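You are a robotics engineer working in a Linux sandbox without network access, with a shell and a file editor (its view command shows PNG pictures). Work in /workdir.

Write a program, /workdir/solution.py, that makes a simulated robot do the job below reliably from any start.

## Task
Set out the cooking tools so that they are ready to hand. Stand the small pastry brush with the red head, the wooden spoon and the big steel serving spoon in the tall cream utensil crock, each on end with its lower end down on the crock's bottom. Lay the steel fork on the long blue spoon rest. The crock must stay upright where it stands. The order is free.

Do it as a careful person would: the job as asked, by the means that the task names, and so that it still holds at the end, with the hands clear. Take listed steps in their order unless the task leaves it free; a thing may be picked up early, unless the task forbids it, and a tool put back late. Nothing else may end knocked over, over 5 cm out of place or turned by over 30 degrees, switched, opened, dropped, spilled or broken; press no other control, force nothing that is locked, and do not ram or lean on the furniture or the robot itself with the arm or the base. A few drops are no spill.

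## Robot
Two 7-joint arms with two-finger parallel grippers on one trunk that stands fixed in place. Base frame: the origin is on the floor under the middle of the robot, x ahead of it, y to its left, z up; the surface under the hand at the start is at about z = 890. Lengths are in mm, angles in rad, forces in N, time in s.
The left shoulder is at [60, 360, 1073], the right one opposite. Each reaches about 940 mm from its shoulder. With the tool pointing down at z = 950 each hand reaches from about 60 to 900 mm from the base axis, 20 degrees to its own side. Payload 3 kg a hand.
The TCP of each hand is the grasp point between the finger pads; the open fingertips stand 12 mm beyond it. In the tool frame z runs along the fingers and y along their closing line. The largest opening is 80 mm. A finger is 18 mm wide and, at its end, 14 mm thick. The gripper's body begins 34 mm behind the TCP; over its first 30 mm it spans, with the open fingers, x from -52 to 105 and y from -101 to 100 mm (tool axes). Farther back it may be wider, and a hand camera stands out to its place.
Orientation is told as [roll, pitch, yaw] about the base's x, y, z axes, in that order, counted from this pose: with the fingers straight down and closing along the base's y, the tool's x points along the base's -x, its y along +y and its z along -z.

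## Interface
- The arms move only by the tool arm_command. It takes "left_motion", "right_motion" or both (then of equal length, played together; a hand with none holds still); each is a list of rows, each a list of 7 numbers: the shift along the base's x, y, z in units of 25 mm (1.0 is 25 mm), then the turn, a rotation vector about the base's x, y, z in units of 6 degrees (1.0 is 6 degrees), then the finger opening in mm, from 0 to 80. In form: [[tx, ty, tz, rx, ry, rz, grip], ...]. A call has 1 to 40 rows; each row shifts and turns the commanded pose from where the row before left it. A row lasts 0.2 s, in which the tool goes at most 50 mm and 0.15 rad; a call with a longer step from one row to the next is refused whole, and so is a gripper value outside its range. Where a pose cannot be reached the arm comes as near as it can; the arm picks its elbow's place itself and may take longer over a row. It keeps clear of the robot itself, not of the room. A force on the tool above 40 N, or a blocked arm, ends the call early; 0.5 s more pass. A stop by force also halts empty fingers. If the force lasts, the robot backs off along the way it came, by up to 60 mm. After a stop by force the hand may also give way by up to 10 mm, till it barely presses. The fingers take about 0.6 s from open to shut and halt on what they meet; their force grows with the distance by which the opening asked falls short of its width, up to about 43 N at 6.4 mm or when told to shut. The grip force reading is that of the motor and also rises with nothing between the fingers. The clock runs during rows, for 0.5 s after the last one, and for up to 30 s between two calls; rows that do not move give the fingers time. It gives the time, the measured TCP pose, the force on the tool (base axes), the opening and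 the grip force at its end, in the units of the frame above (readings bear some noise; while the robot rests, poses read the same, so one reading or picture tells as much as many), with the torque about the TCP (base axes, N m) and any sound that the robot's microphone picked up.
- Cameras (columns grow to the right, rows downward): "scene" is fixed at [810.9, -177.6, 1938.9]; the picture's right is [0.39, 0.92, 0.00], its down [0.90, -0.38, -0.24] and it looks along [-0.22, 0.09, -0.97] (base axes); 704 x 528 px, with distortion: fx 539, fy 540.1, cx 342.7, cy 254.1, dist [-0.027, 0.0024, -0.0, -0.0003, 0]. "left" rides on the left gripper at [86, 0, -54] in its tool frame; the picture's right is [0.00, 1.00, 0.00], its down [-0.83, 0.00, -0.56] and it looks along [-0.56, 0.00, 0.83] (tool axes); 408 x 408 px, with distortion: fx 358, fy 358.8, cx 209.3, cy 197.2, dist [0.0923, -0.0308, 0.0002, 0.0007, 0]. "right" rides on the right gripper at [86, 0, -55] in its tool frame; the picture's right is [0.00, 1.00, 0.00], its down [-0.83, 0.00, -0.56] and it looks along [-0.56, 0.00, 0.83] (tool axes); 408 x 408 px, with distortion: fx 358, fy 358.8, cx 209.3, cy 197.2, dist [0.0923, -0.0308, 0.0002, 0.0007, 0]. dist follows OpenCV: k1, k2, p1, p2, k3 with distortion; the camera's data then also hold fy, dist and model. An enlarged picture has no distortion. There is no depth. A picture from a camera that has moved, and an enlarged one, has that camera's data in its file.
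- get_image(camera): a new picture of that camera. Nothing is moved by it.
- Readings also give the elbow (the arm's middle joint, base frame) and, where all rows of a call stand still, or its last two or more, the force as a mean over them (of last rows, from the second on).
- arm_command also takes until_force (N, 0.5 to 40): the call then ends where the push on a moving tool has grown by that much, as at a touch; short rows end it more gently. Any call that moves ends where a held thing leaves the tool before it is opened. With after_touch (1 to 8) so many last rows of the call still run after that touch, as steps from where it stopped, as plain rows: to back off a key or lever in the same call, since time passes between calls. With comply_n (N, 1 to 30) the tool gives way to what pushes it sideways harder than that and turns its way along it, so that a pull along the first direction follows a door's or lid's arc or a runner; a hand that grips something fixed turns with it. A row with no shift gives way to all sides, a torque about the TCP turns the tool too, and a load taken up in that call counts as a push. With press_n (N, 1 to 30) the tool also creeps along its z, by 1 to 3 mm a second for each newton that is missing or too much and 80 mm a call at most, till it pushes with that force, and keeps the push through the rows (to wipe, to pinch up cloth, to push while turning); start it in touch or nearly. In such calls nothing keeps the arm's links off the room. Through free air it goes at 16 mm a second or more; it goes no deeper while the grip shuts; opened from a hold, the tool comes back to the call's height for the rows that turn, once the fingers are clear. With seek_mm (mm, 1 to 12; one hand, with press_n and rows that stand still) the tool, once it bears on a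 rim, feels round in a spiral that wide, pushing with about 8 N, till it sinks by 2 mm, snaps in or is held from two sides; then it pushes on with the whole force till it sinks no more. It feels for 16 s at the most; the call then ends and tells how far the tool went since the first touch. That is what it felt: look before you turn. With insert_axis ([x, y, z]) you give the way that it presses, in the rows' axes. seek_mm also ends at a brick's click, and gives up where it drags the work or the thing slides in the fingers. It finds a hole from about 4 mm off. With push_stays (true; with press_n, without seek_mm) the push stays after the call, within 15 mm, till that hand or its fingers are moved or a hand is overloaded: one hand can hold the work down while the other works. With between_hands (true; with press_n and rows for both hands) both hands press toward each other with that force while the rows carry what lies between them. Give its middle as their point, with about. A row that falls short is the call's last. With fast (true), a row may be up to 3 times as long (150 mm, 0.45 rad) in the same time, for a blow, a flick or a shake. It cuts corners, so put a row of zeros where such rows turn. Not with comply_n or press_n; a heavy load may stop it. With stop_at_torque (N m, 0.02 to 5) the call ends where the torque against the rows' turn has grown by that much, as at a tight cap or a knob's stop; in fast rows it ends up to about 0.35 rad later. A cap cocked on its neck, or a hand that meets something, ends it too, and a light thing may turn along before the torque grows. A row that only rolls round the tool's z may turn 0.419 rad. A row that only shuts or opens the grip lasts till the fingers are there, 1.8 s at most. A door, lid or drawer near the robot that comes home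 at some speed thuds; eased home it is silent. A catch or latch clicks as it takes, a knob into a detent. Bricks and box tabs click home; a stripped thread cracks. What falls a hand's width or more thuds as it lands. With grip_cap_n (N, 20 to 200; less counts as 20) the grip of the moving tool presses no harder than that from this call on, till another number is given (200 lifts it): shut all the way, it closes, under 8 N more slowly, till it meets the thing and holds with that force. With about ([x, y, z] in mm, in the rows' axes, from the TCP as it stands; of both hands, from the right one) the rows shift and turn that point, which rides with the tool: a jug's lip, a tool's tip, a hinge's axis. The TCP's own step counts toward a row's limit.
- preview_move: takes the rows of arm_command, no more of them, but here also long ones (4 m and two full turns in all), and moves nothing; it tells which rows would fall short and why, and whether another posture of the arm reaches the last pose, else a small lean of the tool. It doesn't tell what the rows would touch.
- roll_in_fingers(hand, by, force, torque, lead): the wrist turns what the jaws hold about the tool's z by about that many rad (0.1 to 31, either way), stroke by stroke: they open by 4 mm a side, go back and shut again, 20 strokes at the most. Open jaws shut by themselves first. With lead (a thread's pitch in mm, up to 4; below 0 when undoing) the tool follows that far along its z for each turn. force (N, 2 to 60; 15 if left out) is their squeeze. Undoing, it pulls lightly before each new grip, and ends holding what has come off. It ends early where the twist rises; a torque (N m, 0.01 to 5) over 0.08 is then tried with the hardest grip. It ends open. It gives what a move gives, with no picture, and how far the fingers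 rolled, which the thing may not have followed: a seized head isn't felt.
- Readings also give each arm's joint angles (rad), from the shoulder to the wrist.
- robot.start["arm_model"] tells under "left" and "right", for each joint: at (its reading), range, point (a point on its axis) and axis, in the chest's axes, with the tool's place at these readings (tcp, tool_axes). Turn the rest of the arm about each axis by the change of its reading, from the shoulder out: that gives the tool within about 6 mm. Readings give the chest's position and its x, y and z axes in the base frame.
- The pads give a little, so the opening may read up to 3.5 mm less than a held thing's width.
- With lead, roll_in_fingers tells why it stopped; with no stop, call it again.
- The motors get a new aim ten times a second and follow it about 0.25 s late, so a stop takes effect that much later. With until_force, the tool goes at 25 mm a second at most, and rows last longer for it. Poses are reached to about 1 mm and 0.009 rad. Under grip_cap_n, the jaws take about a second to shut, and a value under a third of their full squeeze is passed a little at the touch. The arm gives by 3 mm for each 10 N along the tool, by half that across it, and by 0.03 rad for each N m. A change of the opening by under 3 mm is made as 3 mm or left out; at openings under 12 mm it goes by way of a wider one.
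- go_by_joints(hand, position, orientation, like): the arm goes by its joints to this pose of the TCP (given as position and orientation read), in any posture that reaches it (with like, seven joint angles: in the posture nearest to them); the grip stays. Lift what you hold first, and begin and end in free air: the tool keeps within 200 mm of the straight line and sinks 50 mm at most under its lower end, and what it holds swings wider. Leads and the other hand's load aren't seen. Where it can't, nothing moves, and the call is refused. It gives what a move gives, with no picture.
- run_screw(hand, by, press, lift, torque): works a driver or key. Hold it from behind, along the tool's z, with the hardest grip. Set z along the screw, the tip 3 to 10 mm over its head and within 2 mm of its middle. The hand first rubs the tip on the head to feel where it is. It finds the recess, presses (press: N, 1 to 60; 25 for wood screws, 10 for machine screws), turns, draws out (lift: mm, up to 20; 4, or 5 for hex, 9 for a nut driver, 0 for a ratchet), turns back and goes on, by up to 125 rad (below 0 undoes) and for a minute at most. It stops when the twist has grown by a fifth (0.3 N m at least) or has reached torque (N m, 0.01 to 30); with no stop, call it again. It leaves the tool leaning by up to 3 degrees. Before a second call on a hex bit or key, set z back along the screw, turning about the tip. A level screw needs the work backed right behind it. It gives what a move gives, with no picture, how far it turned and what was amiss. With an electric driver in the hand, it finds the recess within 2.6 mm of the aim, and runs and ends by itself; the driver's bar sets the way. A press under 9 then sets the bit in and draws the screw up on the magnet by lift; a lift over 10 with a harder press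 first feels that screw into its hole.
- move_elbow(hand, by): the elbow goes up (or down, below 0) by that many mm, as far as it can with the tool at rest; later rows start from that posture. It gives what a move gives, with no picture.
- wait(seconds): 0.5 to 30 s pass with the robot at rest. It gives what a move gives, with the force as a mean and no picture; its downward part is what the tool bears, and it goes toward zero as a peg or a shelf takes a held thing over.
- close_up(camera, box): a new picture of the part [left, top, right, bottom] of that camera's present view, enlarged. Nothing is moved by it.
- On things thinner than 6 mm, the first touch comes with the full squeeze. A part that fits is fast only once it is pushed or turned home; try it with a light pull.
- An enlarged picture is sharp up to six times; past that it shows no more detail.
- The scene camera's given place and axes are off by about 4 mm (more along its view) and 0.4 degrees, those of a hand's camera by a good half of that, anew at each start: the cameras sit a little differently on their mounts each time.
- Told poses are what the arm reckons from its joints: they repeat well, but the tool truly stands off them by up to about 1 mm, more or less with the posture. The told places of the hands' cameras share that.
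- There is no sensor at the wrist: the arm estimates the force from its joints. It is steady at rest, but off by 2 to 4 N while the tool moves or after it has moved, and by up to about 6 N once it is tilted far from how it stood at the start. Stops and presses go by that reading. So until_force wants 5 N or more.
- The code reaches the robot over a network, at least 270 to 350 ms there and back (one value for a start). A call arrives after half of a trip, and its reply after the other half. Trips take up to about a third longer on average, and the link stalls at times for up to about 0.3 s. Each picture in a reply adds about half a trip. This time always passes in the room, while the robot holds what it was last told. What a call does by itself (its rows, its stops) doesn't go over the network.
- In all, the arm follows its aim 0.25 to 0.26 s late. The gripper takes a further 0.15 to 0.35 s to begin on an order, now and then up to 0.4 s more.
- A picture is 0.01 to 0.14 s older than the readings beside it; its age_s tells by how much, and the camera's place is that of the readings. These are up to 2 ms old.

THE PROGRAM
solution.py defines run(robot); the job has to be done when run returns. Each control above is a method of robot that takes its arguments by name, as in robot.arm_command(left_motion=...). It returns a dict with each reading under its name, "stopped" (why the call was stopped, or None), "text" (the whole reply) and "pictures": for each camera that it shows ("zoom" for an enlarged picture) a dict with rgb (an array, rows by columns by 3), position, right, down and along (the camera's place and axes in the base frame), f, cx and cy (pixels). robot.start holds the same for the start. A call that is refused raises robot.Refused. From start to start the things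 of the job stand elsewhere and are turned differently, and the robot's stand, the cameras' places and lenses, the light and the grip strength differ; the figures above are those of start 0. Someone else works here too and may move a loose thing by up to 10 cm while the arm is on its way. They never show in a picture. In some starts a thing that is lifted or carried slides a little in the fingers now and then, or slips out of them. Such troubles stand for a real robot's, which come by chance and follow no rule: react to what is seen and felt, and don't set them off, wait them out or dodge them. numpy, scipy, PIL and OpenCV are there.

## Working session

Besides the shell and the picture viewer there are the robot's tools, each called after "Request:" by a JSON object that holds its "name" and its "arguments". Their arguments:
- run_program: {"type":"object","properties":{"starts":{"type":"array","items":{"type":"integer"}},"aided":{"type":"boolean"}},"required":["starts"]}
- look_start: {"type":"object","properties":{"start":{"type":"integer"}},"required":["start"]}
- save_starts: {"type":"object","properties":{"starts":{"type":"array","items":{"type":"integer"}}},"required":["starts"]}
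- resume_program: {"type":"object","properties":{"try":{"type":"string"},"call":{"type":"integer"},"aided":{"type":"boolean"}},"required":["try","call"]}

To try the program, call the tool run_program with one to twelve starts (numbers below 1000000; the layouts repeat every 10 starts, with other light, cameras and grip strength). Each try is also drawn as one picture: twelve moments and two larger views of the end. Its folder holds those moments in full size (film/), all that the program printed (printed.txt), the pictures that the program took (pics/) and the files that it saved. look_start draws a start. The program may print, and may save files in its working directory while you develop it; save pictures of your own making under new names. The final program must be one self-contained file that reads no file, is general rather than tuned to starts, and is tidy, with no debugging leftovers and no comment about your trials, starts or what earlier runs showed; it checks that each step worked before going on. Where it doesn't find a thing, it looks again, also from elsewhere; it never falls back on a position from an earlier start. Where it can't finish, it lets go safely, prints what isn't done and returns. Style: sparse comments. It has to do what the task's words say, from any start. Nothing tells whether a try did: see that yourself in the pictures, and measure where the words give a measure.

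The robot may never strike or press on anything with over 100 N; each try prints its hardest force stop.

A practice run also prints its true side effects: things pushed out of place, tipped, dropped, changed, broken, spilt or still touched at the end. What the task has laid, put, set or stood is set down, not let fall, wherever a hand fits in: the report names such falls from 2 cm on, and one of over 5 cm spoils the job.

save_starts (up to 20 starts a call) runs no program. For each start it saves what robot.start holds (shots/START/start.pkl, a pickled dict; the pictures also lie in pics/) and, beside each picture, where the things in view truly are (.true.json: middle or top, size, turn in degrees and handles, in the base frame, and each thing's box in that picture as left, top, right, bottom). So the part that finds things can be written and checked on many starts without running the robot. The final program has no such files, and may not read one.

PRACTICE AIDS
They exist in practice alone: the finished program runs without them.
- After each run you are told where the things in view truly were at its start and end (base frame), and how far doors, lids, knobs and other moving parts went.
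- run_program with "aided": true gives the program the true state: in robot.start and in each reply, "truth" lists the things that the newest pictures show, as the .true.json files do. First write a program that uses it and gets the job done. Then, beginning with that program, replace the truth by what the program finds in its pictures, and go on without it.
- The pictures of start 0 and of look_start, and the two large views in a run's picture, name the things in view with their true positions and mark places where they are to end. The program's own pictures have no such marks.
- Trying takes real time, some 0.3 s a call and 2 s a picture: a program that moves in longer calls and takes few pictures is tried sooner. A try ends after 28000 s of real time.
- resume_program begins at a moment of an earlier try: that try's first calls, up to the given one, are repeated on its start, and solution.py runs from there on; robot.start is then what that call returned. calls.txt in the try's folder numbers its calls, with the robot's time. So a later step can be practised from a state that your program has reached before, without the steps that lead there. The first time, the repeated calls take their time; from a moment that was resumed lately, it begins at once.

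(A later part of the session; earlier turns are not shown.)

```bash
        arm, grasp, thing = pick.arm, pick.grasp, self.things[pick.grasp.name]
        self.travel(arm, pick.posture)
        arm.opening = grasp.width + 22
        try:
            if not arm.glide(raised(pick.poses[0], 35), step=5, touch=7):
                raise Setback('the hand met something')
            near = self.still_there(arm, grasp.name, [k * d for k in (-1, 1) for d in range(24, 110, 16)])
            if not near:
                raise Setback('it has been moved')
            along = level(near.yaw)
            pose = holding(grasp, near.p + along * ((thing.p - near.p) @ along), turn(UP, near.yaw))
            if not (arm.glide(raised(pose, 14), step=4, touch=6) and arm.glide(pose, step=2, touch=6)):
                base = arm.pose()[0][2] - grasp.lowest
                LOG('touch', base)
                if base > COUNTER + 25:
                    raise Setback('the fingers met something')
                arm.shift(UP * (base + grasp.p[2] + .5 - arm.aim[0][2]))
            arm.grip(0)
            LOG('width', arm.width(), grasp.width)
            if not max(1.5, grasp.width - 5) < arm.width() < grasp.width + 4:
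                arm.grip(min(80, max(arm.width(), grasp.width) + 22))
                raise Setback('the fingers missed it')
            arm.grasp, arm.origin = grasp, pick
            del self.things[grasp.name]
            self.standing.pop(grasp.name, None)
            LOG(arm.picture() and 'pic')
        finally:
            arm.glide(raised(arm.aim, 20), pick.poses[1], step=15)
        self.check_hold(arm)

    def set_down(self, arm, place):
        if arm.glide(raised(place.poses[0], 15), step=5, touch=6):
            arm.glide(raised(place.poses[0], .5), step=2, touch=5)
        LOG('laid', arm.pose()[0][2] - place.poses[0][0][2])
        arm.grasp = None
        arm.grip(max(13, arm.width() + 8))
        arm.glide(raised(arm.aim, 12), place.poses[1], step=12)
        arm.grip(80)

    def lay_on_rest(self, arm, put):
        for _ in range(3):
            self.travel(arm, put.posture)
            arm.glide(raised(put.poses[0], 35), step=5, touch=6)
            if not arm.holds() or self.still_there(arm, REST):
                self.set_down(arm, put)
                self.check_fork(arm, put.poses[0][1], put.posture)
                return
            arm.glide(put.poses[1], step=15)
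            self.locate(arm, REST, put.poses[0][1], put.posture)
            options = self.feasible(arm, self.rest_options(put.grasp))
            if not options:
                break
            put = options[0]
        raise Setback('no way onto the rest')

    def insert(self, arm, put):
        """Lower the held tool till it stands on the crock's bottom; if it does not get there, draw it out again."""
        bottom, above, entry = put.poses
        self.travel(arm, put.posture)
        pivot = pivot_in_hand(arm.picture(), *arm.pose(), put.grasp)
        LOG('put', put.ahead, put.side, put.lean, put.cost, 'pivot', pivot)
        if abs(pivot) > PIVOT_LIMIT[put.grasp.name]:
            raise Setback('it has swung in the fingers')
        if arm.glide(above, step=5, touch=5):
            arm.glide(raised(bottom, -14), step=2.5, touch=5)
        height = arm.pose()[0][2] - bottom[0][2]
        LOG('stood', height)
        if not arm.holds():
            return True
        if height < 13:
            crock = self.seen_from_above(CROCK)
            LOG('crock', crock and (crock.p - self.things[CROCK].p, crock.score))
            if crock is None or apart(crock, self.things[CROCK]) < 20:
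                arm.shift(UP)
                return True
        arm.glide(entry, step=12)
        self.check_hold(arm)
        return False

    def stand_in_crock(self, arm, put):
        grasp, blocked = put.grasp, []
        crock = self.seen_from_above(CROCK)
        LOG('crock', crock and (crock.p - self.things[CROCK].p, crock.score))
        unsure = crock is None or apart(crock, self.things[CROCK]) > 8
        while unsure or not self.insert(arm, put):
            if not unsure:
                blocked.append(put.side)
            self.locate(arm, CROCK, seed=put.posture)
            options = [o for o in self.feasible(arm, self.crock_options(grasp, arm)) if o.side not in blocked]
            if not options:
                raise Setback('no way into the crock')
            put, unsure = options[0], False
        arm.grasp = None
        arm.grip(grasp.width + 16)
        p, R = arm.aim
        arm.glide((p - put.ahead * 25 + UP * 5, R), (p - put.ahead * 110 + UP * 60, R), step=12)
        arm.grip(80)
        self.placings[grasp.name] = grasp.end, put.ahead, put.side
        foot = put.poses[0][0] + put.poses[0][1] @ grasp.R.T @ (grasp.foot - grasp.p)
        R = frame(UP + put.ahead * .6, -put.ahead) @ frame(grasp.point - grasp.foot, UP).T
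        self.standing[grasp.name] = placed(body(grasp.shape), foot - R @ grasp.foot, R)[0]
        self.check_crock(arm, grasp.name)

    def move(self, name):
        goal = REST if name == FORK else CROCK
        if goal not in self.things:
            self.search(goal)
        if name not in self.things or self.on_rest(self.things[name]):
            arm = self.nearer_arm(self.things[goal].p)
            self.check_fork(arm) if name == FORK else self.check_crock(arm, name)
            if name in self.done:
                return
        if name not in self.things:
            self.search(name)
        pick, put = self.approach(name)
        self.failures.append((pick.arm, pick.grasp.key))
        self.pick_up(pick)
        if put.goal is None:
            self.travel(pick.arm, put.posture)
            self.set_down(pick.arm, put)
        else:
            (self.lay_on_rest if name == FORK else self.stand_in_crock)(pick.arm, put)

    def let_go(self):
        """Put back what a hand still holds."""
        for arm in self.arms:
            if arm.holds():
                try:
                    self.travel(arm, arm.origin.posture)
                except Setback:
                    if arm.holds():
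                        arm.glide(raised(arm.aim, 60), raised(arm.origin.poses[1], 120), arm.origin.poses[1], touch=10)
            if arm.holds():
                self.set_down(arm, arm.origin)
            arm.grasp = None
            if arm.opening < 80:
                arm.grip(80)

    def attempt(self, step, *arguments):
        try:
            step(*arguments)
        except (Setback, self.robot.Refused) as setback:
            print(*arguments, f'- {setback}' if arguments else setback)
            LOG('SETBACK', *arguments, setback)

    def work(self):
        self.attempt(self.survey)
        for arm in self.arms:
            arm.calibrate()
        self.attempt(self.fix_goals)
        self.homes = {name: self.things[name] for name in ORDER if name in self.things}
        for tries in (4, 3):
            for name, _ in product(ORDER, range(tries)):
                if name not in self.done and not self.lost & {name, REST if name == FORK else CROCK}:
                    self.attempt(self.move, name)
                    if name not in self.done:
                        self.attempt(self.let_go)
                        self.attempt(self.survey)
            self.attempt(self.survey)
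            if self.done >= set(ORDER):
                break
        return [name for name in ORDER if name not in self.done]


def run(robot):
    left = Job(robot).work()
    if left:
        print('Not done:', ', '.join(left))
E
cat > dev/t2.py <<'E'
exec(open('dev/load.py').read())
def make(s):
    st=pickle.load(open(f'shots/{s}/start.pkl','rb')); job=Job(SimpleNamespace(start=st))
    for a in job.arms:
        a.readings[a.side+'_joint angles']=a.rest_posture; p,R=a.chain.forward(a.rest_posture)[:2]
        a.readings[a.side+'_position']=p[0]; a.readings[a.side+'_orientation']=Rot.from_matrix(R[0]@DOWNWARD).as_euler('xyz')
    for t in json.load(open(f'shots/{s}/pics/000_scene.true.json'))['things']:
        if t['name'] in OUTLINES: job.things[t['name']]=SimpleNamespace(shape=SHAPES[t['name']],p=np.array([*t['centre'][:2],890.]),yaw=t['yaw'])
    job.things[CROCK]=SimpleNamespace(p=np.array([*CR[s%10],890.]),yaw=0)
    job.homes={n:job.things[n] for n in ORDER}
    return job
def predict(job,put):
    grasp=put.grasp; foot = put.poses[0][0] + put.poses[0][1] @ grasp.R.T @ (grasp.foot - grasp.p)
    R = frame(UP + put.ahead * .6, -put.ahead) @ frame(grasp.point - grasp.foot, UP).T
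    job.standing[grasp.name] = placed(body(grasp.shape), foot - R @ grasp.foot, R)[0]
if __name__=='__main__':
  for s in range(10):
    job=make(s); o=f'{s}'; t0=time.time()
    for n in ORDER:
        try: a,b=job.plan(n,None)
        except Setback: o+=f' | {n} NONE'; continue
        o+=f' | {n[:4]} {a.arm.side[0]} {a.grasp.key[1:]} {a.cost:.1f} {b.cost:.1f}'+(f' az{heading(b.ahead):.0f} s{b.side:.0f} l{b.lean}' if b.goal==CROCK else ' SHIFT' if b.goal is None else '')
        del job.things[n]
        if b.goal==CROCK: predict(job,b)
    print(o,f'{time.time()-t0:.1f}s')
E
python3 dev/t2.py
```

```text
0 | fork r (103, 196, 0) 0.2 0.5 | past l (186, 0, 30) 0.0 0.6 az0 s0 l22 | wood r (183, 0, 30) 0.0 1.0 az0 s24 l16 | serv l (172, 0, 30) 0.0 2.4 az0 s-24 l10 2.1s
1 | fork l (103, 0, 15) 0.1 0.0 | past l (186, 0, 30) 1.2 2.4 az-15 s0 l5 | wood l (183, 0, 20) 0.4 1.8 az-15 s24 l16 | serv l (172, 0, 20) 0.4 3.2 az-15 s-24 l5 2.5s
2 | fork r (103, 196, 15) 0.3 0.0 | past l (186, 0, 20) 0.4 1.8 az-15 s0 l16 | wood l (183, 0, 20) 0.4 1.6 az-15 s24 l16 | serv r (172, 0, 20) 0.4 2.5 az0 s-24 l10 2.5s
3 | fork r (103, 196, 0) 0.2 0.0 | past l (18, 208, 30) 6.0 0.4 az0 s0 l22 | wood l (183, 0, 30) 0.3 1.2 az-15 s24 l16 | serv l (172, 0, 30) 0.0 3.3 az0 s-32 l10 1.9s
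4 | fork r (103, 0, 0) 0.0 0.1 | past r (186, 0, 30) 0.1 0.8 az0 s0 l22 | wood l (183, 0, 30) 0.1 1.0 az0 s24 l16 | serv l (172, 0, 30) 1.3 2.4 az0 s-24 l10 2.2s
5 | fork r (103, 196, 28) 0.5 1.5 | past r (186, 0, 30) 0.1 1.0 az15 s0 l22 | wood l (183, 0, 20) 0.4 1.0 az0 s24 l16 | serv l (172, 0, 30) 0.0 3.0 az0 s-24 l10 2.0s
6 | fork r (103, 0, 0) 0.0 0.7 | past l (186, 0, 10) 1.8 3.4 az15 s0 l5 | wood r (183, 0, 20) 0.4 1.0 az0 s24 l16 | serv l (172, 0, 30) 0.0 3.1 az0 s-24 l10 2.1s
7 | fork r (103, 0, 15) 0.1 0.0 | past r (186, 0, 30) 0.0 0.5 az0 s0 l22 | wood r (183, 0, 30) 0.0 0.9 az0 s24 l16 | serv l (172, 0, 20) 1.1 3.2 az0 s-24 l5 2.2s
8 | fork r (103, 0, 0) 0.0 0.1 | past l (186, 0, 30) 0.0 1.4 az-15 s0 l16 | wood r (183, 0, 30) 0.0 1.1 az0 s24 l16 | serv l (172, 0, 30) 0.0 2.9 az-15 s-24 l5 2.2s
9 | fork r (103, 196, 28) 0.5 3.3 | past l (18, 208, 30) 6.0 0.4 az0 s0 l22 | wood r (183, 0, 30) 0.0 2.7 az15 s32 l16 | serv r (172, 0, 30) 0.1 2.9 az30 s-24 l10 2.0s
```

```bash
cd /workdir && wc -l dev/*.py && cat dev/build.sh && cat dev/head.py
```

```text
    28 dev/base.py
    24 dev/e1.py
    49 dev/e2.py
    24 dev/e3.py
    50 dev/fit.py
    68 dev/head.py
   595 dev/job.py
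    59 dev/kin.py
    16 dev/load.py
    52 dev/logger.py
    24 dev/m1.py
    28 dev/m2.py
   142 dev/motion.py
     7 dev/sheet.py
    15 dev/sum.py
    12 dev/t1.py
    32 dev/t10.py
    13 dev/t11.py
    26 dev/t12.py
     9 dev/t13.py
    13 dev/t14.py
    45 dev/t15.py
    15 dev/t16.py
    25 dev/t2.py
    13 dev/t3.py
    10 dev/t4.py
    13 dev/t5.py
    32 dev/t6.py
    17 dev/t7.py
    17 dev/t8.py
    35 dev/t9.py
   298 dev/vision.py
  1806 total
#!/bin/bash
cd /workdir
if [ "$1" = dev ]; then cat dev/head.py dev/vision.py <(echo) dev/kin.py <(echo) dev/motion.py dev/job.py dev/logger.py > solution.py
else cat dev/head.py dev/vision.py <(echo) dev/kin.py <(echo) dev/motion.py dev/job.py | grep -v '^ *LOG(' > solution.py; fi
python3 -m py_compile solution.py && wc -l solution.py
"""Stand three cooking tools in the utensil crock and lay the fork on the spoon rest."""
from itertools import product
from types import SimpleNamespace

import cv2
import numpy as np
from scipy.spatial.transform import Rotation as Rot

COUNTER = 890.
CROCK_HEIGHT, CROCK_FLOOR, CROCK_OUTER, CROCK_INNER = 162., 10., 62.5, 55.
UP = np.array([0., 0., 1.])
DOWNWARD = np.diag([-1., 1., -1.])
BRUSH, WOODEN, SERVING, FORK = 'pastry brush', 'wooden spoon', 'serving spoon', 'fork'
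REST, CROCK = 'spoon rest', 'crock'

# Outlines: distance from the handle's end, half width, height of the edge when lying (mm).
OUTLINES = {
    BRUSH: [(0, 1.5, 7), (2, 5.5, 7), (6, 8.6, 7), (12, 8.9, 7), (60, 7.9, 6), (90, 8.1, 6), (110, 9, 6),
            (149, 12.8, 6), (150.5, 17.3, 6), (153.5, 18.5, 6), (207.5, 17.7, 5), (208.5, 1, 5)],
    WOODEN: [(0, 1.4, 6), (1.5, 4.6, 6), (6, 6.4, 6), (120, 5.9, 6), (160, 5.5, 6.5), (188, 5.5, 7), (195.5, 6, 8), (200, 11, 9),
             (208, 17, 10), (220, 21.8, 11), (232, 23.7, 12), (242, 24, 12), (254, 22.5, 12),
             (266.5, 17.8, 12), (275, 11.5, 13), (279, 5.4, 13)],
    SERVING: [(0, 1.4, 3), (2, 5.6, 3), (7, 8.8, 3), (30, 8.5, 3), (60, 7.6, 5), (100, 5.95, 11), (140, 4.5, 17),
              (160, 3.95, 19), (173, 3.8, 20), (184, 4.8, 19.5), (189, 6.5, 19), (193, 15, 18.5), (202, 22.5, 18), (212, 27.2, 18),
              (227, 29, 18), (242, 26, 18.5), (255, 20.3, 19), (264, 13.3, 19), (269, 5, 19)],
    FORK: [(0, 1, 1.5), (2, 4.1, 1.5), (6, 5.4, 1.5), (40, 4.7, 3), (70, 3.9, 6.5), (100, 2.3, 10), (112, 2.3, 10.5),
           (120, 4.6, 10), (128, 8, 8), (136, 10.7, 5), (148, 12.4, 2), (160, 12.2, 1), (172, 11.7, 5),
           (184, 11.1, 12), (196, 10.7, 21)],
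    REST: [(0, 4.4, 18), (2.5, 11.5, 18), (10, 19.3, 18), (21.5, 23.2, 18.5), (88.5, 23.8, 18), (100, 31.4, 16.5),
           (114.5, 38.4, 16), (130, 42.5, 15), (145, 44, 15), (160.5, 41.9, 15.5), (175.5, 35.6, 17.5),
           (187, 25.5, 19), (196, 9.3, 19)],
}
# The plane in which a steel thing's heights are mirrored when it lies face down, at its two ends.
FACE_DOWN = {SERVING: (21.5, 21.5), FORK: (3, 22.5)}
HALF_THICKNESS = {BRUSH: ((0, 208), (5, 5)), WOODEN: ((0, 279), (5.6, 5.6)), SERVING: ((0, 185, 225, 269), (1.5, 1.5, 7, 2))}
COLOURS = {BRUSH: [(20, 145, 'wood'), (156, 204, 'red')], WOODEN: [(8, 270, 'wood')],
           SERVING: [(8, 260, 'plain')], FORK: [(8, 190, 'plain')], REST: [(10, 185, 'blue')]}


def turn(axis, degrees):
    return Rot.from_rotvec(np.radians(degrees) * np.asarray(axis, float)).as_matrix()


def unit(v):
    return v / np.linalg.norm(v, axis=-1, keepdims=True)


def level(degrees):
    return np.array([np.cos(np.radians(degrees)), np.sin(np.radians(degrees)), 0.])


def heading(v):
    return float(np.degrees(np.arctan2(v[1], v[0])))


def wrap(degrees):
    return (degrees + 180) % 360 - 180


def frame(first, second):
    first = unit(first)
    second = unit(second - first * (second @ first))
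    return np.stack([first, second, np.cross(first, second)], 1)


def grid(*axes):
    return np.array(list(product(*axes)), float)
```

```bash
cd /workdir && cat dev/vision.py
```

```text
class Shape:
    """Edge and colour samples of a thing in its own frame: x toward the head, z up, origin mid-length."""

    def __init__(self, name, face_down=False):
        self.name, self.table = name, np.array(OUTLINES[name], float)
        self.length = self.table[-1, 0]
        if face_down:
            self.table[:, 2] = np.interp(self.table[:, 0], [0, self.length], FACE_DOWN[name]) - self.table[:, 2]
        side = self.table - [self.length / 2, 0, 0]
        lines = [side, side * [1, -1, 1]]
        if name == FORK:
            lines += [side[-5:] * [1, k, 1] for k in (-.78, -.4, -.18, .18, .4, .78)]
        zigzag = np.outer([1, 1, -1, -1] * 3, [0, 14 * (name == REST), 0])
        self.patches = [(colour, self.spine(np.linspace(a, b, 12)) + zigzag) for a, b, colour in COLOURS[name]]
        beyond = [side[i] * [1, k, 1] + [d, 0, 0] for i, d in ((2, -18), (2, -30), (-1, 12), (-1, 24)) for k in (-1, 1)]
        beside = [self.spine(s) + [0, k * (self.half_width(s) + 10), 0] for s in (30, 60, 100) for k in (-1, 1)]
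        self.blanks = np.array(beyond + beside)
        points, tangents, weights = [], [], []
        for i, line in enumerate(lines):
            run = np.r_[0, np.cumsum(np.linalg.norm(np.diff(line, axis=0), axis=1))]
            at = np.arange(0, run[-1], 2.5)
            even = np.stack([np.interp(at, run, c) for c in line.T], 1)
            points.append((even[1:] + even[:-1]) / 2)
            tangents.append(unit(np.diff(even, axis=0)))
            weights.append(np.full(len(at) - 1, 1. if i < 2 else .4))
        self.points, self.tangents, self.weights = map(np.concatenate, (points, tangents, weights))
        self.slanted = np.abs(self.tangents[:, 1]) > .3

    def spine(self, s):
        s = np.asarray(s, float)
        return np.stack([s - self.length / 2, 0 * s, np.interp(s, self.table[:, 0], self.table[:, 2])], -1)

    def half_width(self, s):
        return np.interp(s, self.table[:, 0], self.table[:, 1])


def crock_shape(eye=None):
    """The crock's rim, and its wall's silhouette as seen from eye (told from the middle of its base)."""
    ring = np.array([level(a) for a in np.arange(0, 360, 2.5)])
    bead, around = ring * (CROCK_OUTER - 2.8) + UP * (CROCK_HEIGHT - 3), np.cross(UP, ring)
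    out = ring if eye is None else unit(np.cross(around, eye - bead))
    parts = [(bead + 2.7 * out, around, np.ones(len(ring))), (bead - 2.7 * out, around, np.ones(len(ring)))]
    if eye is not None:
        near = ((eye - bead) * ring).sum(1) > 20
        parts[0][2][near], parts[1][2][~near] = .3, .3
        parts.append((ring[near] * 59.6, around[near], np.full(near.sum(), .6)))
        spread = np.degrees(np.arccos(min(1, 60.3 / np.hypot(*eye[:2]))))
        for k in (-1, 1) if spread > 20 else ():
            wall = level(heading(eye) + k * spread) * 60.3 + np.outer(np.arange(15, 140, 5), UP)
            parts.append((wall, np.tile(UP, (len(wall), 1)), np.full(len(wall), .6)))
    points, tangents, weights = map(np.concatenate, zip(*parts))
    return SimpleNamespace(name=CROCK, points=points, tangents=tangents, weights=weights, blanks=np.zeros((0, 3)),
                           patches=[('pale', bead[::8] + UP * 2)])


SHAPES = {CROCK: crock_shape(), **{name: Shape(name) for name in (REST, BRUSH, WOODEN, SERVING, FORK)}}


def project(camera, points):
    d = np.asarray(points, float) - camera['position']
    depth = np.maximum(d @ camera['along'], 1.)
    x, y = d @ camera['right'] / depth, d @ camera['down'] / depth
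    if camera.get('dist') is not None:
        k1, k2, p1, p2, k3 = camera['dist']
        r = np.minimum(x * x + y * y, 1.5)
        gain = 1 + r * (k1 + r * (k2 + r * k3))
        x, y = x * gain + 2 * p1 * x * y + p2 * (r + 2 * x * x), y * gain + p1 * (r + 2 * y * y) + 2 * p2 * x * y
    return np.stack([camera['cx'] + camera['f'] * x, camera['cy'] + camera.get('fy', camera['f']) * y], -1)


def sample(image, uv, mode=cv2.INTER_LINEAR):
    flat = uv.reshape(-1, 2).astype(np.float32)
    grid = np.pad(flat, ((0, -len(flat) % 1024), (0, 0))).reshape(-1, 1024, 2)
    out = cv2.remap(image, grid, None, mode).reshape(len(grid) * 1024, -1)[:len(flat)]
    return out.reshape(uv.shape[:-1] + image.shape[2:])


def log_channels(rgb):
    log = np.log(cv2.GaussianBlur(rgb.astype(np.float32), (0, 0), .6) + 12)
    return log.mean(2), log[..., 0] - log[..., 2], log[..., 0] - log[..., 1]


def mirror_column(picture):
    """The column about which the fingers at the picture's bottom are symmetric."""
    light = cv2.GaussianBlur(log_channels(picture['rgb'])[0], (0, 0), .8)[-88:]
    gx, gy = cv2.Sobel(light, -1, 1, 0), cv2.Sobel(light, -1, 0, 1)
    edge = (gx + 1j * gy) ** 2 / (gx * gx + gy * gy + .15)
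    k, doubled = np.arange(1, 120), 2 * int(picture['cx']) + np.arange(-50, 51)
    return doubled[np.argmax([(edge[:, c // 2 + k] * edge[:, c - c // 2 - k]).real.mean() for c in doubled])] / 2


def pivot_in_hand(picture, p, R, grasp):
    """By how many degrees the held thing has swung between the pads, from how wide its handle looks."""
    shape, rows = grasp.shape, np.arange(4, 300, 4.)
    slopes = [cv2.Sobel(cv2.GaussianBlur(c, (1, 0), 0, sigmaY=4), -1, 1, 0) for c in log_channels(picture['rgb'])]
    strength = (slopes[0] ** 2 + 2.25 * (slopes[1] ** 2 + slopes[2] ** 2)) ** .25
    strength /= np.percentile(strength[:300, 140:280], 90) + 1e-6
    s = grasp.s + np.sign(grasp.end - grasp.s) * np.arange(0, abs(grasp.end - grasp.s), 3.)
    sides = shape.spine(s) - grasp.point + np.array([np.outer(k * shape.half_width(s), [0, 1, 0]) for k in (-1, 1)])
    holds = grid(range(-30, 31, 2), range(-9, 10, 3), (-3, 0, 3))
    moved = (sides + (holds[:, 1:2] * [1, 0, 0] + holds[:, 2:] * UP)[:, None, None]) @ turn([0, -1, 0], holds[:, :1])[:, None]
    uv = project(picture, p + (moved + grasp.point - grasp.p) @ grasp.R @ R.T)
    half = np.array([np.interp(-rows, -side[..., 1].mean(0), np.ptp(side[..., 0], axis=0) / 2) for side in uv])
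    doubt = ((holds / [120, 40, 30]) ** 2).sum(1)

    def scores(lines, which):
        middle = (lines[:, :1] + lines[:, 1:] * (rows / 150 - 1))[:, None]
        total = 0
        for k, (beyond, weight) in product((-1, 1), ((0, .5), (3, -.3))):
            u = middle + k * (half[which] + beyond)
            total = total + weight * sample(strength, np.stack(np.broadcast_arrays(u, rows), -1)).mean(-1)
        return total - doubt[which]
    lines = grid(picture['cx'] + np.arange(-22, 23), range(-10, 11))
    line = lines[scores(lines, ~holds[:, 1:].any(1)).max(1).argmax()]
    return holds[scores(line + grid(*[np.linspace(-1, 1, 5)] * 2), slice(None)).max(0).argmax(), 0]


class View:
    """A picture as edge directions and colour classes."""

    def __init__(self, camera, rgb, seen):
        self.camera = camera
        self.seen = cv2.erode(seen.astype(np.float32), np.ones((5, 5)), borderValue=0)
        channels = log_channels(rgb)
        self.edges = self.edge_field(*channels, seen)
        self.colours = self.colour_classes(*channels, seen)

    def edge_field(self, light, warm, rosy, seen):
        xx = yy = xy = 0
        for channel in (light, 1.5 * cv2.GaussianBlur(warm, (0, 0), .8), 1.5 * cv2.GaussianBlur(rosy, (0, 0), .8)):
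            gx, gy = cv2.Scharr(channel, -1, 1, 0), cv2.Scharr(channel, -1, 0, 1)
            xx, yy, xy = xx + gx * gx, yy + gy * gy, xy + gx * gy
        tensor = cv2.GaussianBlur(np.dstack([yy - xx, -2 * xy, xx + yy]), (0, 0), .7)
        grain = np.median(tensor[..., 2][seen]) if seen.any() else 1.
        return tensor[..., :2] / (tensor[..., 2:] + 1.5 * grain + 1e-6) * self.seen[..., None]

    def colour_classes(self, light, warm, rosy, seen):
        light, warm, rosy = (cv2.GaussianBlur(c, (0, 0), 1.2) for c in (light, warm, rosy))
        grey = seen & (np.abs(warm - .15) < .3)
        if grey.any():
            light, warm, rosy = (c - np.median(c[grey]) for c in (light, warm, rosy))

        def above(value, limit, soft=.08):
            return np.clip((value - limit) / soft + .5, 0, 1)
        classes = dict(wood=above(warm, .3) * above(warm - 1.6 * rosy, .05), blue=above(-warm, .6),
                       red=above(rosy, .35) * above(rosy - .75 * warm, 0), pale=above(light, .05, .3) * above(.35, abs(warm)))
        classes['plain'] = above(.25, warm) * above(.2, rosy) * (1 - classes['blue'])
        return {name: (value * self.seen).astype(np.float32) for name, value in classes.items()}

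    def agreement(self, uv, direction):
        edge, t = sample(self.edges, uv), unit(direction)
        return edge[..., 0] * (t[..., 0] ** 2 - t[..., 1] ** 2) + edge[..., 1] * 2 * t[..., 0] * t[..., 1]

    def standing(self, name, end, crock, ahead, side):
        """The best fit of a tool that stands on the crock's bottom and leans on its rim toward ahead."""
        shape, aside = SHAPES[name], np.cross(UP, ahead)
        s = np.abs(end - np.linspace(.38, .99, 30) * shape.length)
        own = frame(shape.spine(abs(end - 170)) - shape.spine(end), UP)
        spine = (shape.spine(s) - shape.spine(end)) @ own

        def poses(fits):
            back, foot_side, rim_side, roll = fits.T[..., None]
            foot = crock + UP * CROCK_FLOOR + back * ahead + foot_side * aside
            rim = crock + UP * CROCK_HEIGHT + np.sqrt(np.maximum(CROCK_INNER ** 2 - rim_side ** 2, 0)) * ahead + rim_side * aside
            axis = unit(rim - foot)
            face = unit(np.cross(aside, axis))
            face = face * np.cos(roll) + np.cross(axis, face) * np.sin(roll)
            return foot, np.stack([axis, face, np.cross(axis, face)], 2)

        def scores(fits):
            foot, R = poses(fits)
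            middle = foot[:, None] + spine @ R.transpose(0, 2, 1)
            across = unit(np.cross(R[..., 0], foot - self.camera['position']))
            flat = (across * R[..., 2]).sum(1, keepdims=True) ** 2
            half = np.sqrt(flat * shape.half_width(s) ** 2 + (1 - flat) * np.interp(s, *HALF_THICKNESS[name]) ** 2)
            uv = project(self.camera, np.stack([middle + k * half[..., None] * across[:, None] for k in (-1, 1)], 1))
            agree = self.agreement(uv, np.gradient(uv, axis=2))
            colour = sum(sample(self.colours[c], uv.mean(1)) * (s > a - 8) * (s < b + 8) for a, b, c in COLOURS[name])
            return ((agree.min(1) * .7 + agree.max(1) * .3) * np.minimum(1, .2 + colour)).mean(1)
        fits = grid((-45, -30, -15), side * .6 + np.arange(-28, 29, 4), side + np.arange(-30, 31, 2), np.radians(range(-90, 91, 30)))
        for step in (1, .5):
            fits = fits[np.argsort(-scores(fits))[:12]]
            fits = (fits[:, None] + grid(*[(-1, 0, 1)] * 4) * [5, 2, 1, .26] * step).reshape(-1, 4)
        score = scores(fits)
        foot, R = (v[score.argmax()] for v in poses(fits))
        return SimpleNamespace(score=score.max(), p=foot - R @ own.T @ shape.spine(end), R=R @ own.T)


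class TopView(View):
    """Pictures from one viewpoint, redrawn as from straight above, for finding what lies or stands on the counter."""
    BINS, SCALE = 16, .8

    def __init__(self, pictures, low, high, height):
        eye = np.asarray(pictures[0]['position'], float)
        camera = dict(position=eye, right=np.array([0., 1, 0]), down=np.array([1., 0, 0]), along=-UP,
                      f=(eye[2] - height) / self.SCALE, cx=(eye[1] - low[1]) / self.SCALE, cy=(eye[0] - low[0]) / self.SCALE)
        x, y = np.mgrid[low[0]:high[0]:self.SCALE, low[1]:high[1]:self.SCALE]
        ground = np.stack([x, y, np.full_like(x, height)], -1)
        rgb, seen = np.zeros(x.shape + (3,), np.uint8), np.zeros(x.shape, bool)
        for picture in pictures:
            uv = project(picture, ground).astype(np.float32)
            free = picture.get('free', np.ones(picture['rgb'].shape[:2], np.uint8))
            inside = cv2.remap(cv2.erode(free, np.ones((3, 3)), borderValue=0), uv, None, cv2.INTER_NEAREST) > 0
            rgb[inside] = cv2.remap(picture['rgb'], uv, None, cv2.INTER_CUBIC)[inside]
            seen |= inside
        super().__init__(camera, rgb, seen)
        self.responses = None

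    def evidence(self, points, tangents, p, R):
        """Edge agreement and visibility of each outline sample, for poses p (n, 3) and R (n, 3, 3)."""
        points = p[:, None] + points @ R.transpose(0, 2, 1)
        uv = project(self.camera, points)
        return self.agreement(uv, project(self.camera, points + tangents @ R.transpose(0, 2, 1)) - uv), sample(self.seen, uv)

    def colour_match(self, shape, p, R):
        matches = []
        for colour, points in shape.patches:
            uv = project(self.camera, p + points @ R.T)
            matches.append((sample(self.colours[colour], uv).sum() + .5) / (sample(self.seen, uv).sum() + 1))
        return min(matches)

    def line_responses(self):
        if self.responses is None:
            small = cv2.resize(self.edges, None, fx=self.SCALE / 1.25, fy=self.SCALE / 1.25, interpolation=cv2.INTER_AREA)
            v, u = np.mgrid[-7:8, -7:8]
            self.responses = []
            for a in np.arange(self.BINS) * np.pi / self.BINS:
                along, across = u * np.cos(a) + v * np.sin(a), v * np.cos(a) - u * np.sin(a)
                kernel = np.exp(-.5 * (along / 3.5) ** 2 - .5 * (across / .55) ** 2)
                line = cv2.filter2D(small @ np.float32([np.cos(2 * a), np.sin(2 * a)]), -1, kernel / kernel.sum())
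                self.responses.append(cv2.dilate(line, cv2.getStructuringElement(cv2.MORPH_ELLIPSE, (5, 5))))
        return self.responses

    def candidates(self, shape, base, low, high, count=16, step=3.):
        """The likeliest (x, y, yaw) of a thing that lies at height base, its middle between low and high."""
        pad = 60
        x, y = np.mgrid[low[0] - pad * step:high[0] + pad * step:step, low[1] - pad * step:high[1] + pad * step:step]
        rows, columns = x.shape[0] - 2 * pad, x.shape[1] - 2 * pad
        grids, layers = {}, {}

        def shifted(kind, point):
            z = 6 * round(point[2] / 6)
            if z not in grids:
                grids[z] = project(self.camera, np.stack([x, y, np.full_like(x, base + z)], -1)).astype(np.float32)
            if (kind, z) not in layers:
                image, zoom = (self.colours[kind], 1) if kind in self.colours else (self.line_responses()[kind], self.SCALE / 1.25)
                layers[kind, z] = cv2.remap(image, (grids[z] + .5) * zoom - .5, None, cv2.INTER_LINEAR)
            i, j = pad + round(point[0] / step), pad + round(point[1] / step)
            return layers[kind, z][i:i + rows, j:j + columns]
        best, best_yaw = np.full((rows, columns), -9., np.float32), np.zeros((rows, columns))
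        strong = np.flatnonzero(shape.weights == 1)[::3]
        found = []
        for yaw in [0] if shape.name == CROCK else range(0, 360, 3):
            R = turn(UP, yaw)
            score = np.zeros((rows, columns), np.float32)
            for point, t in zip(shape.points[strong] @ R.T, shape.tangents[strong] @ R.T):
                score += shifted(round(np.arctan2(t[0], t[1]) / np.pi * self.BINS) % self.BINS, point)
            score /= len(strong)
            for point in shape.blanks @ R.T:
                score -= shifted(round((90 - yaw) / 180 * self.BINS) % self.BINS, point) * (.5 / len(shape.blanks))
            for colour, points in shape.patches:
                score += sum(shifted(colour, point) for point in points[::2] @ R.T) * (.6 / len(points) / len(shape.patches))
            for _ in range(5):
                i, j = np.unravel_index(score.argmax(), score.shape)
                found.append((float(score[i, j]), low[0] + i * step, low[1] + j * step, yaw))
                score[max(i - 7, 0):i + 8, max(j - 7, 0):j + 8] = -9
        kept = []
        for _, *pose in sorted(found, reverse=True):
            if all(np.hypot(pose[0] - k[0], pose[1] - k[1]) > 18 or abs(wrap(pose[2] - k[2])) > 10 for k in kept):
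                kept.append(pose)
                if len(kept) == count:
                    break
        return kept

    def refine(self, shape, base, x, y, yaw):
        p, spin = np.array([x, y, base], float), int(shape.name != CROCK)
        if not spin:
            shape = crock_shape(self.camera['position'] - p)
        weights = shape.weights / shape.weights.sum()
        for along, across, angle, n in ((8, 4, 3, 4), (2, .8, .6, 2), (.6, .3, .2, 1)):
            k = np.arange(-n, n + 1) / n
            moves = grid(k * (along if spin else across), k * across, np.unique(k * angle * spin))
            ps, yaws = p + moves[:, :1] * level(yaw) + moves[:, 1:2] * level(yaw + 90), yaw + moves[:, 2]
            agree, seen = self.evidence(shape.points, shape.tangents, ps, turn(UP, yaws[:, None]))
            i = (agree @ weights).argmax()
            p, yaw = ps[i], float(yaws[i])
        R, share = turn(UP, yaw), seen[i] @ weights
        fit = agree[i] @ weights / max(share, .25)
        score = fit * min(1, share / .7)
        if spin:
            straight = self.evidence(shape.points, shape.tangents * [1, 0, 0] + [1e-6, 0, 0], p[None], R[None])[0][0]
            score += .5 * np.clip((agree[i] - straight)[shape.slanted].mean(), -.4, .3) - .15
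        score *= min(1, .2 + self.colour_match(shape, p, R))
        return SimpleNamespace(shape=shape, p=p, yaw=wrap(yaw), fit=fit, score=score)

    def find(self, shape, base, low, high):
        return [self.refine(shape, base, *pose) for pose in self.candidates(shape, base, low, high)]
```

```bash
cd /workdir && cat dev/kin.py dev/motion.py
```

```text
class Chain:
    """Kinematics of one arm, for many postures at once."""
    def __init__(self, model, start):
        origin, axes = np.array(start['chest position']), np.array(start['chest axes'])
        self.at = np.array(model['at'])
        self.low, self.high = np.array(model['range']).T
        self.points = origin + np.array(model['point']) @ axes
        self.axes = np.array(model['axis']) @ axes
        self.axes /= np.linalg.norm(self.axes, axis=1, keepdims=True)
        self.tcp = origin + np.array(model['tcp']) @ axes
        self.tool = Rot.from_matrix((np.array(model['tool_axes']) @ axes).T).as_matrix()
        self.cross = [np.cross(np.eye(3), a) for a in self.axes]

    def forward(self, q):
        q = np.atleast_2d(q)
        R, t = np.tile(np.eye(3), (len(q), 1, 1)), np.zeros((len(q), 3))
        points, axes = [], []
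        for i, K in enumerate(self.cross):
            points.append(R @ self.points[i] + t)
            axes.append(R @ self.axes[i])
            a = (q[:, i] - self.at[i])[:, None, None]
            R = R @ (np.eye(3) + np.sin(a) * K + (1 - np.cos(a)) * (K @ K))
            t = points[-1] - R @ self.points[i]
        return R @ self.tcp + t, R @ self.tool, np.stack(points, 1), np.stack(axes, 1)

    def seed(self, p, R):
        q = np.tile([0, .3, 0, 1.7, 0, 1.1, 0], (len(p), 1))
        d = p - 200 * R[:, :, 2] - self.points[0]
        q[:, 0] = np.arctan2(d[:, 1], d[:, 0]) * self.axes[0, 2]
        _, Rq, _, axes = self.forward(q)
        w = Rot.from_matrix(Rq.transpose(0, 2, 1) @ R).as_quat()
        twist = 2 * np.arctan2(w[:, 2], w[:, 3]) * np.sum(axes[:, 6] * Rq[:, :, 2], 1)
        middle = (self.low[6] + self.high[6]) / 2
        q[:, 6] = (twist - middle + np.pi) % (2 * np.pi) - np.pi + middle
        return q

    def solve(self, p, R, q=None, steps=60, margin=.12):
        p, R = np.reshape(p, (-1, 3)), np.reshape(R, (-1, 3, 3))
        q = self.seed(p, R) if q is None else np.array(np.broadcast_to(q, (len(p), 7)))
        low, high = self.low + margin, self.high - margin
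        low[3] = max(low[3], .62)
        q = np.clip(q, low, high)
        for i in range(steps + 1):
            pq, Rq, points, axes = self.forward(q)
            e = np.hstack([(p - pq) / 300, Rot.from_matrix(R @ Rq.transpose(0, 2, 1)).as_rotvec()])
            if i == steps:
                return q, np.linalg.norm(e, axis=1) < .004
            J = np.concatenate([np.cross(axes, pq[:, None] - points) / 300, axes], 2).transpose(0, 2, 1)
            pull = np.clip(low + .4 - q, 0, None) - np.clip(q - high + .4, 0, None)
            pull[:, 2] -= .15 * q[:, 2]
            pull *= .3 * (i < steps - 10)
            free = np.ones_like(q)
            for _ in range(2):
                Jf = J * free[:, None]
                rest = e - (Jf @ pull[..., None])[..., 0]
                dq = (Jf.transpose(0, 2, 1) @ np.linalg.solve(Jf @ Jf.transpose(0, 2, 1) + .002 * np.eye(6), rest[..., None]))[..., 0] + pull * free
                free = free * ~(((q <= low) & (dq < 0)) | ((q >= high) & (dq > 0)))
            dq *= np.minimum(1, .3 / (np.abs(dq).max(1, keepdims=True) + 1e-9))
            q = np.clip(q + dq, low, high)

# The hand as spheres (x, y, z, radius) in the tool frame.
HAND = np.array(
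    [(k * x, y, z, 0) for z, x in ((-35, 17), (-60, 22), (-85, 26), (-104, 28)) for k in (-1, 1)
     for y in np.linspace(-101, 101, 13)]
    + [(x, y, z, 0) for x in (-52, -30) for y in (-18, 0, 18) for z in (-45, -83)]
    + [(x, y, z, 0) for x, z in ((75, -62), (85, -55), (94, -49), (110, -70), (90, -84), (52, -77)) for y in (-13, 13)]
    + [(0, 0, z, 52) for z in (-145, -185, -225)] + [(0, y, -125, 28) for y in (-65, 65)], float)
CAMERA_AT, CAMERA_ALONG, FINGER_DISTANCE = np.array([86., 0, -54]), np.array([-.56, 0, .83]), 90.


class Setback(Exception):
    """A step did not work out; the thing is looked for and tried again."""


def fingers(opening):
    return np.array([(i * x, k * (opening / 2 + y), z, 0) for i in (-1, 1) for k in (-1, 1)
                     for x, y, z in ((9, 0, 12), (9, 14, 12), (9, 14, -7), (11, 27, -25))], float)


def placed(spheres, p, R):
    """Spheres of a body at poses p (n, 3) and R (n, 3, 3), as (n, spheres, 4)."""
    p, R = np.reshape(p, (-1, 3)), np.reshape(R, (-1, 3, 3))
    centres = p[:, None] + spheres[:, :3] @ R.transpose(0, 2, 1)
    return np.concatenate([centres, np.broadcast_to(spheres[:, 3:], centres.shape[:2] + (1,))], 2)


def gap(spheres, others):
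    if not len(others):
        return np.full(len(spheres), 999.)
    a, b = spheres[..., :3], others[:, :3]
    squared = (a * a).sum(-1)[..., None] + (b * b).sum(-1) - 2 * a @ b.T
    return (np.sqrt(np.maximum(squared, 0)) - spheres[..., 3:] - others[:, 3]).min((1, 2))


def body(shape):
    s = np.linspace(0, shape.length, 22)
    width = shape.half_width(s)
    radius = np.minimum(width, 8)
    return np.vstack([np.c_[shape.spine(s) + np.outer(k * (width - radius), [0, 1, 0]), radius] for k in (-1, 0, 1)])


class Arm:
    def __init__(self, robot, side, readings):
        self.robot, self.side, self.readings = robot, side, readings
        self.sign = 1 if side == 'left' else -1
        self.chain = Chain(robot.start['arm_model'][side], robot.start)
        self.shoulder = self.chain.points[0]
        self.rest_posture = self.chain.solve(self.shoulder + [280, 290 * self.sign, 150], turn(UP, 45 * self.sign) @ DOWNWARD)[0][0]
        self.opening, self.grasp, self.origin, self.camera_shift = 80., None, None, 0.
        self.aim = self.pose()

    def pose(self):
        angles = self.readings[self.side + '_orientation']
        return np.array(self.readings[self.side + '_position']), Rot.from_euler('xyz', angles).as_matrix() @ DOWNWARD

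    def joints(self):
        return np.array(self.readings[self.side + '_joint angles'])

    def width(self):
        return self.readings[self.side + '_grip_width']

    def links(self, q):
        _, _, points, axes = self.chain.forward(q)
        shoulder, elbow, wrist = points[:, 0], points[:, 3], points[:, 4]
        centres = [shoulder + (elbow - shoulder) * k for k in (0, .5, 1)] + [elbow + (wrist - elbow) * k for k in (.25, .5, .75)]
        centres += [wrist + axes[:, 5] * k for k in (-65, 0, 65)] + [points[:, 6]]
        return np.concatenate([np.stack(centres, 1), np.full((len(points), len(centres), 1), 68.)], 2)

    def rows(self, poses, step):
        rows, (p0, R0) = [], self.aim
        for p, R in poses:
            shift, spin = p - p0, np.degrees(Rot.from_matrix(R @ R0.T).as_rotvec())
            n = int(max(1, np.ceil(np.linalg.norm(shift) / step), np.ceil(np.linalg.norm(spin) / min(7, step / 2.5))))
            rows += [[*(shift / n / 25).tolist(), *(spin / n / 6).tolist(), self.opening]] * n
            p0, R0 = p, R
        return rows

    def glide(self, *poses, step=25., touch=None):
        """Go straight through the poses; False if the hand was stopped or fell short."""
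        rows = self.rows(poses, step)
        options = {'until_force': touch} if touch else {}
        for i in range(0, len(rows), 40):
            reply = self.robot.arm_command(**{self.side + '_motion': rows[i:i + 40]}, **options)
            self.readings.update(reply)
            if reply['stopped']:
                self.aim = self.pose()
                return False
        arrived = np.linalg.norm(self.pose()[0] - poses[-1][0]) < 4
        self.aim = poses[-1] if arrived else self.pose()
        return arrived

    def shift(self, by, **options):
        return self.glide((self.aim[0] + by, self.aim[1]), **options)

    def grip(self, opening):
        self.opening = float(opening)
        self.readings.update(self.robot.arm_command(**{self.side + '_motion': [[0] * 6 + [self.opening]] * 3}))

    def swing(self, q):
        """Go to a posture by the joints, or through the same poses where the robot refuses that."""
        start = self.joints()
        poses = list(zip(*self.chain.forward(np.linspace(start, q, int(np.abs(q - start).max() / .1) + 2)[1:])[:2]))
        p, R = poses[-1]
        angles = Rot.from_matrix(R @ DOWNWARD).as_euler('xyz')
        try:
            reply = self.robot.go_by_joints(hand=self.side, position=p.tolist(), orientation=angles.tolist(), like=q.tolist())
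        except self.robot.Refused:
            return self.glide(*poses)
        self.readings.update(reply)
        self.aim = self.pose() if reply['stopped'] else (p, R)
        return not reply['stopped']

    def holds(self):
        return self.grasp is not None and self.width() > 1.5

    def calibrate(self):
        """Find how far the camera truly sits to the side, from where it sees the fingers."""
        self.grip(14)
        picture = self.picture()
        self.camera_shift += (picture['cx'] - mirror_column(picture)) * FINGER_DISTANCE / picture['f']
        LOG('camera shift', self.side, self.camera_shift)
        self.grip(80)

    def picture(self):
        """A picture from the hand's camera, with the fingers and what they hold marked as not free."""
        picture = dict(self.robot.get_image(camera=self.side)['pictures'][self.side])
        picture['position'] = picture['position'] + np.asarray(picture['right']) * self.camera_shift
        picture['free'] = np.ones(picture['rgb'].shape[:2], np.uint8)
        p, R = self.pose()
        tips = fingers(self.width())[:, :3] * [1.15, 1, 1.1]
        parts = [tips[tips[:, 1] * k > 0] for k in (-1, 1)]
        if self.grasp:
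            shape = self.grasp.shape
            s = np.linspace(0, shape.length, 22)
            sides = np.stack([shape.spine(s) + np.outer(k * (shape.half_width(s) + 1.5), [0, 1, 0]) for k in (-1, 1)], 1)
            parts += [(sides[i:i + 2].reshape(-1, 3) - self.grasp.p) @ self.grasp.R for i in range(len(s) - 1)]
        for part in parts:
            points = p + part @ R.T
            if ((points - picture['position']) @ picture['along']).min() > 15:
                cv2.fillConvexPoly(picture['free'], cv2.convexHull(project(picture, points).astype(np.int32)), 0)
        return picture
```

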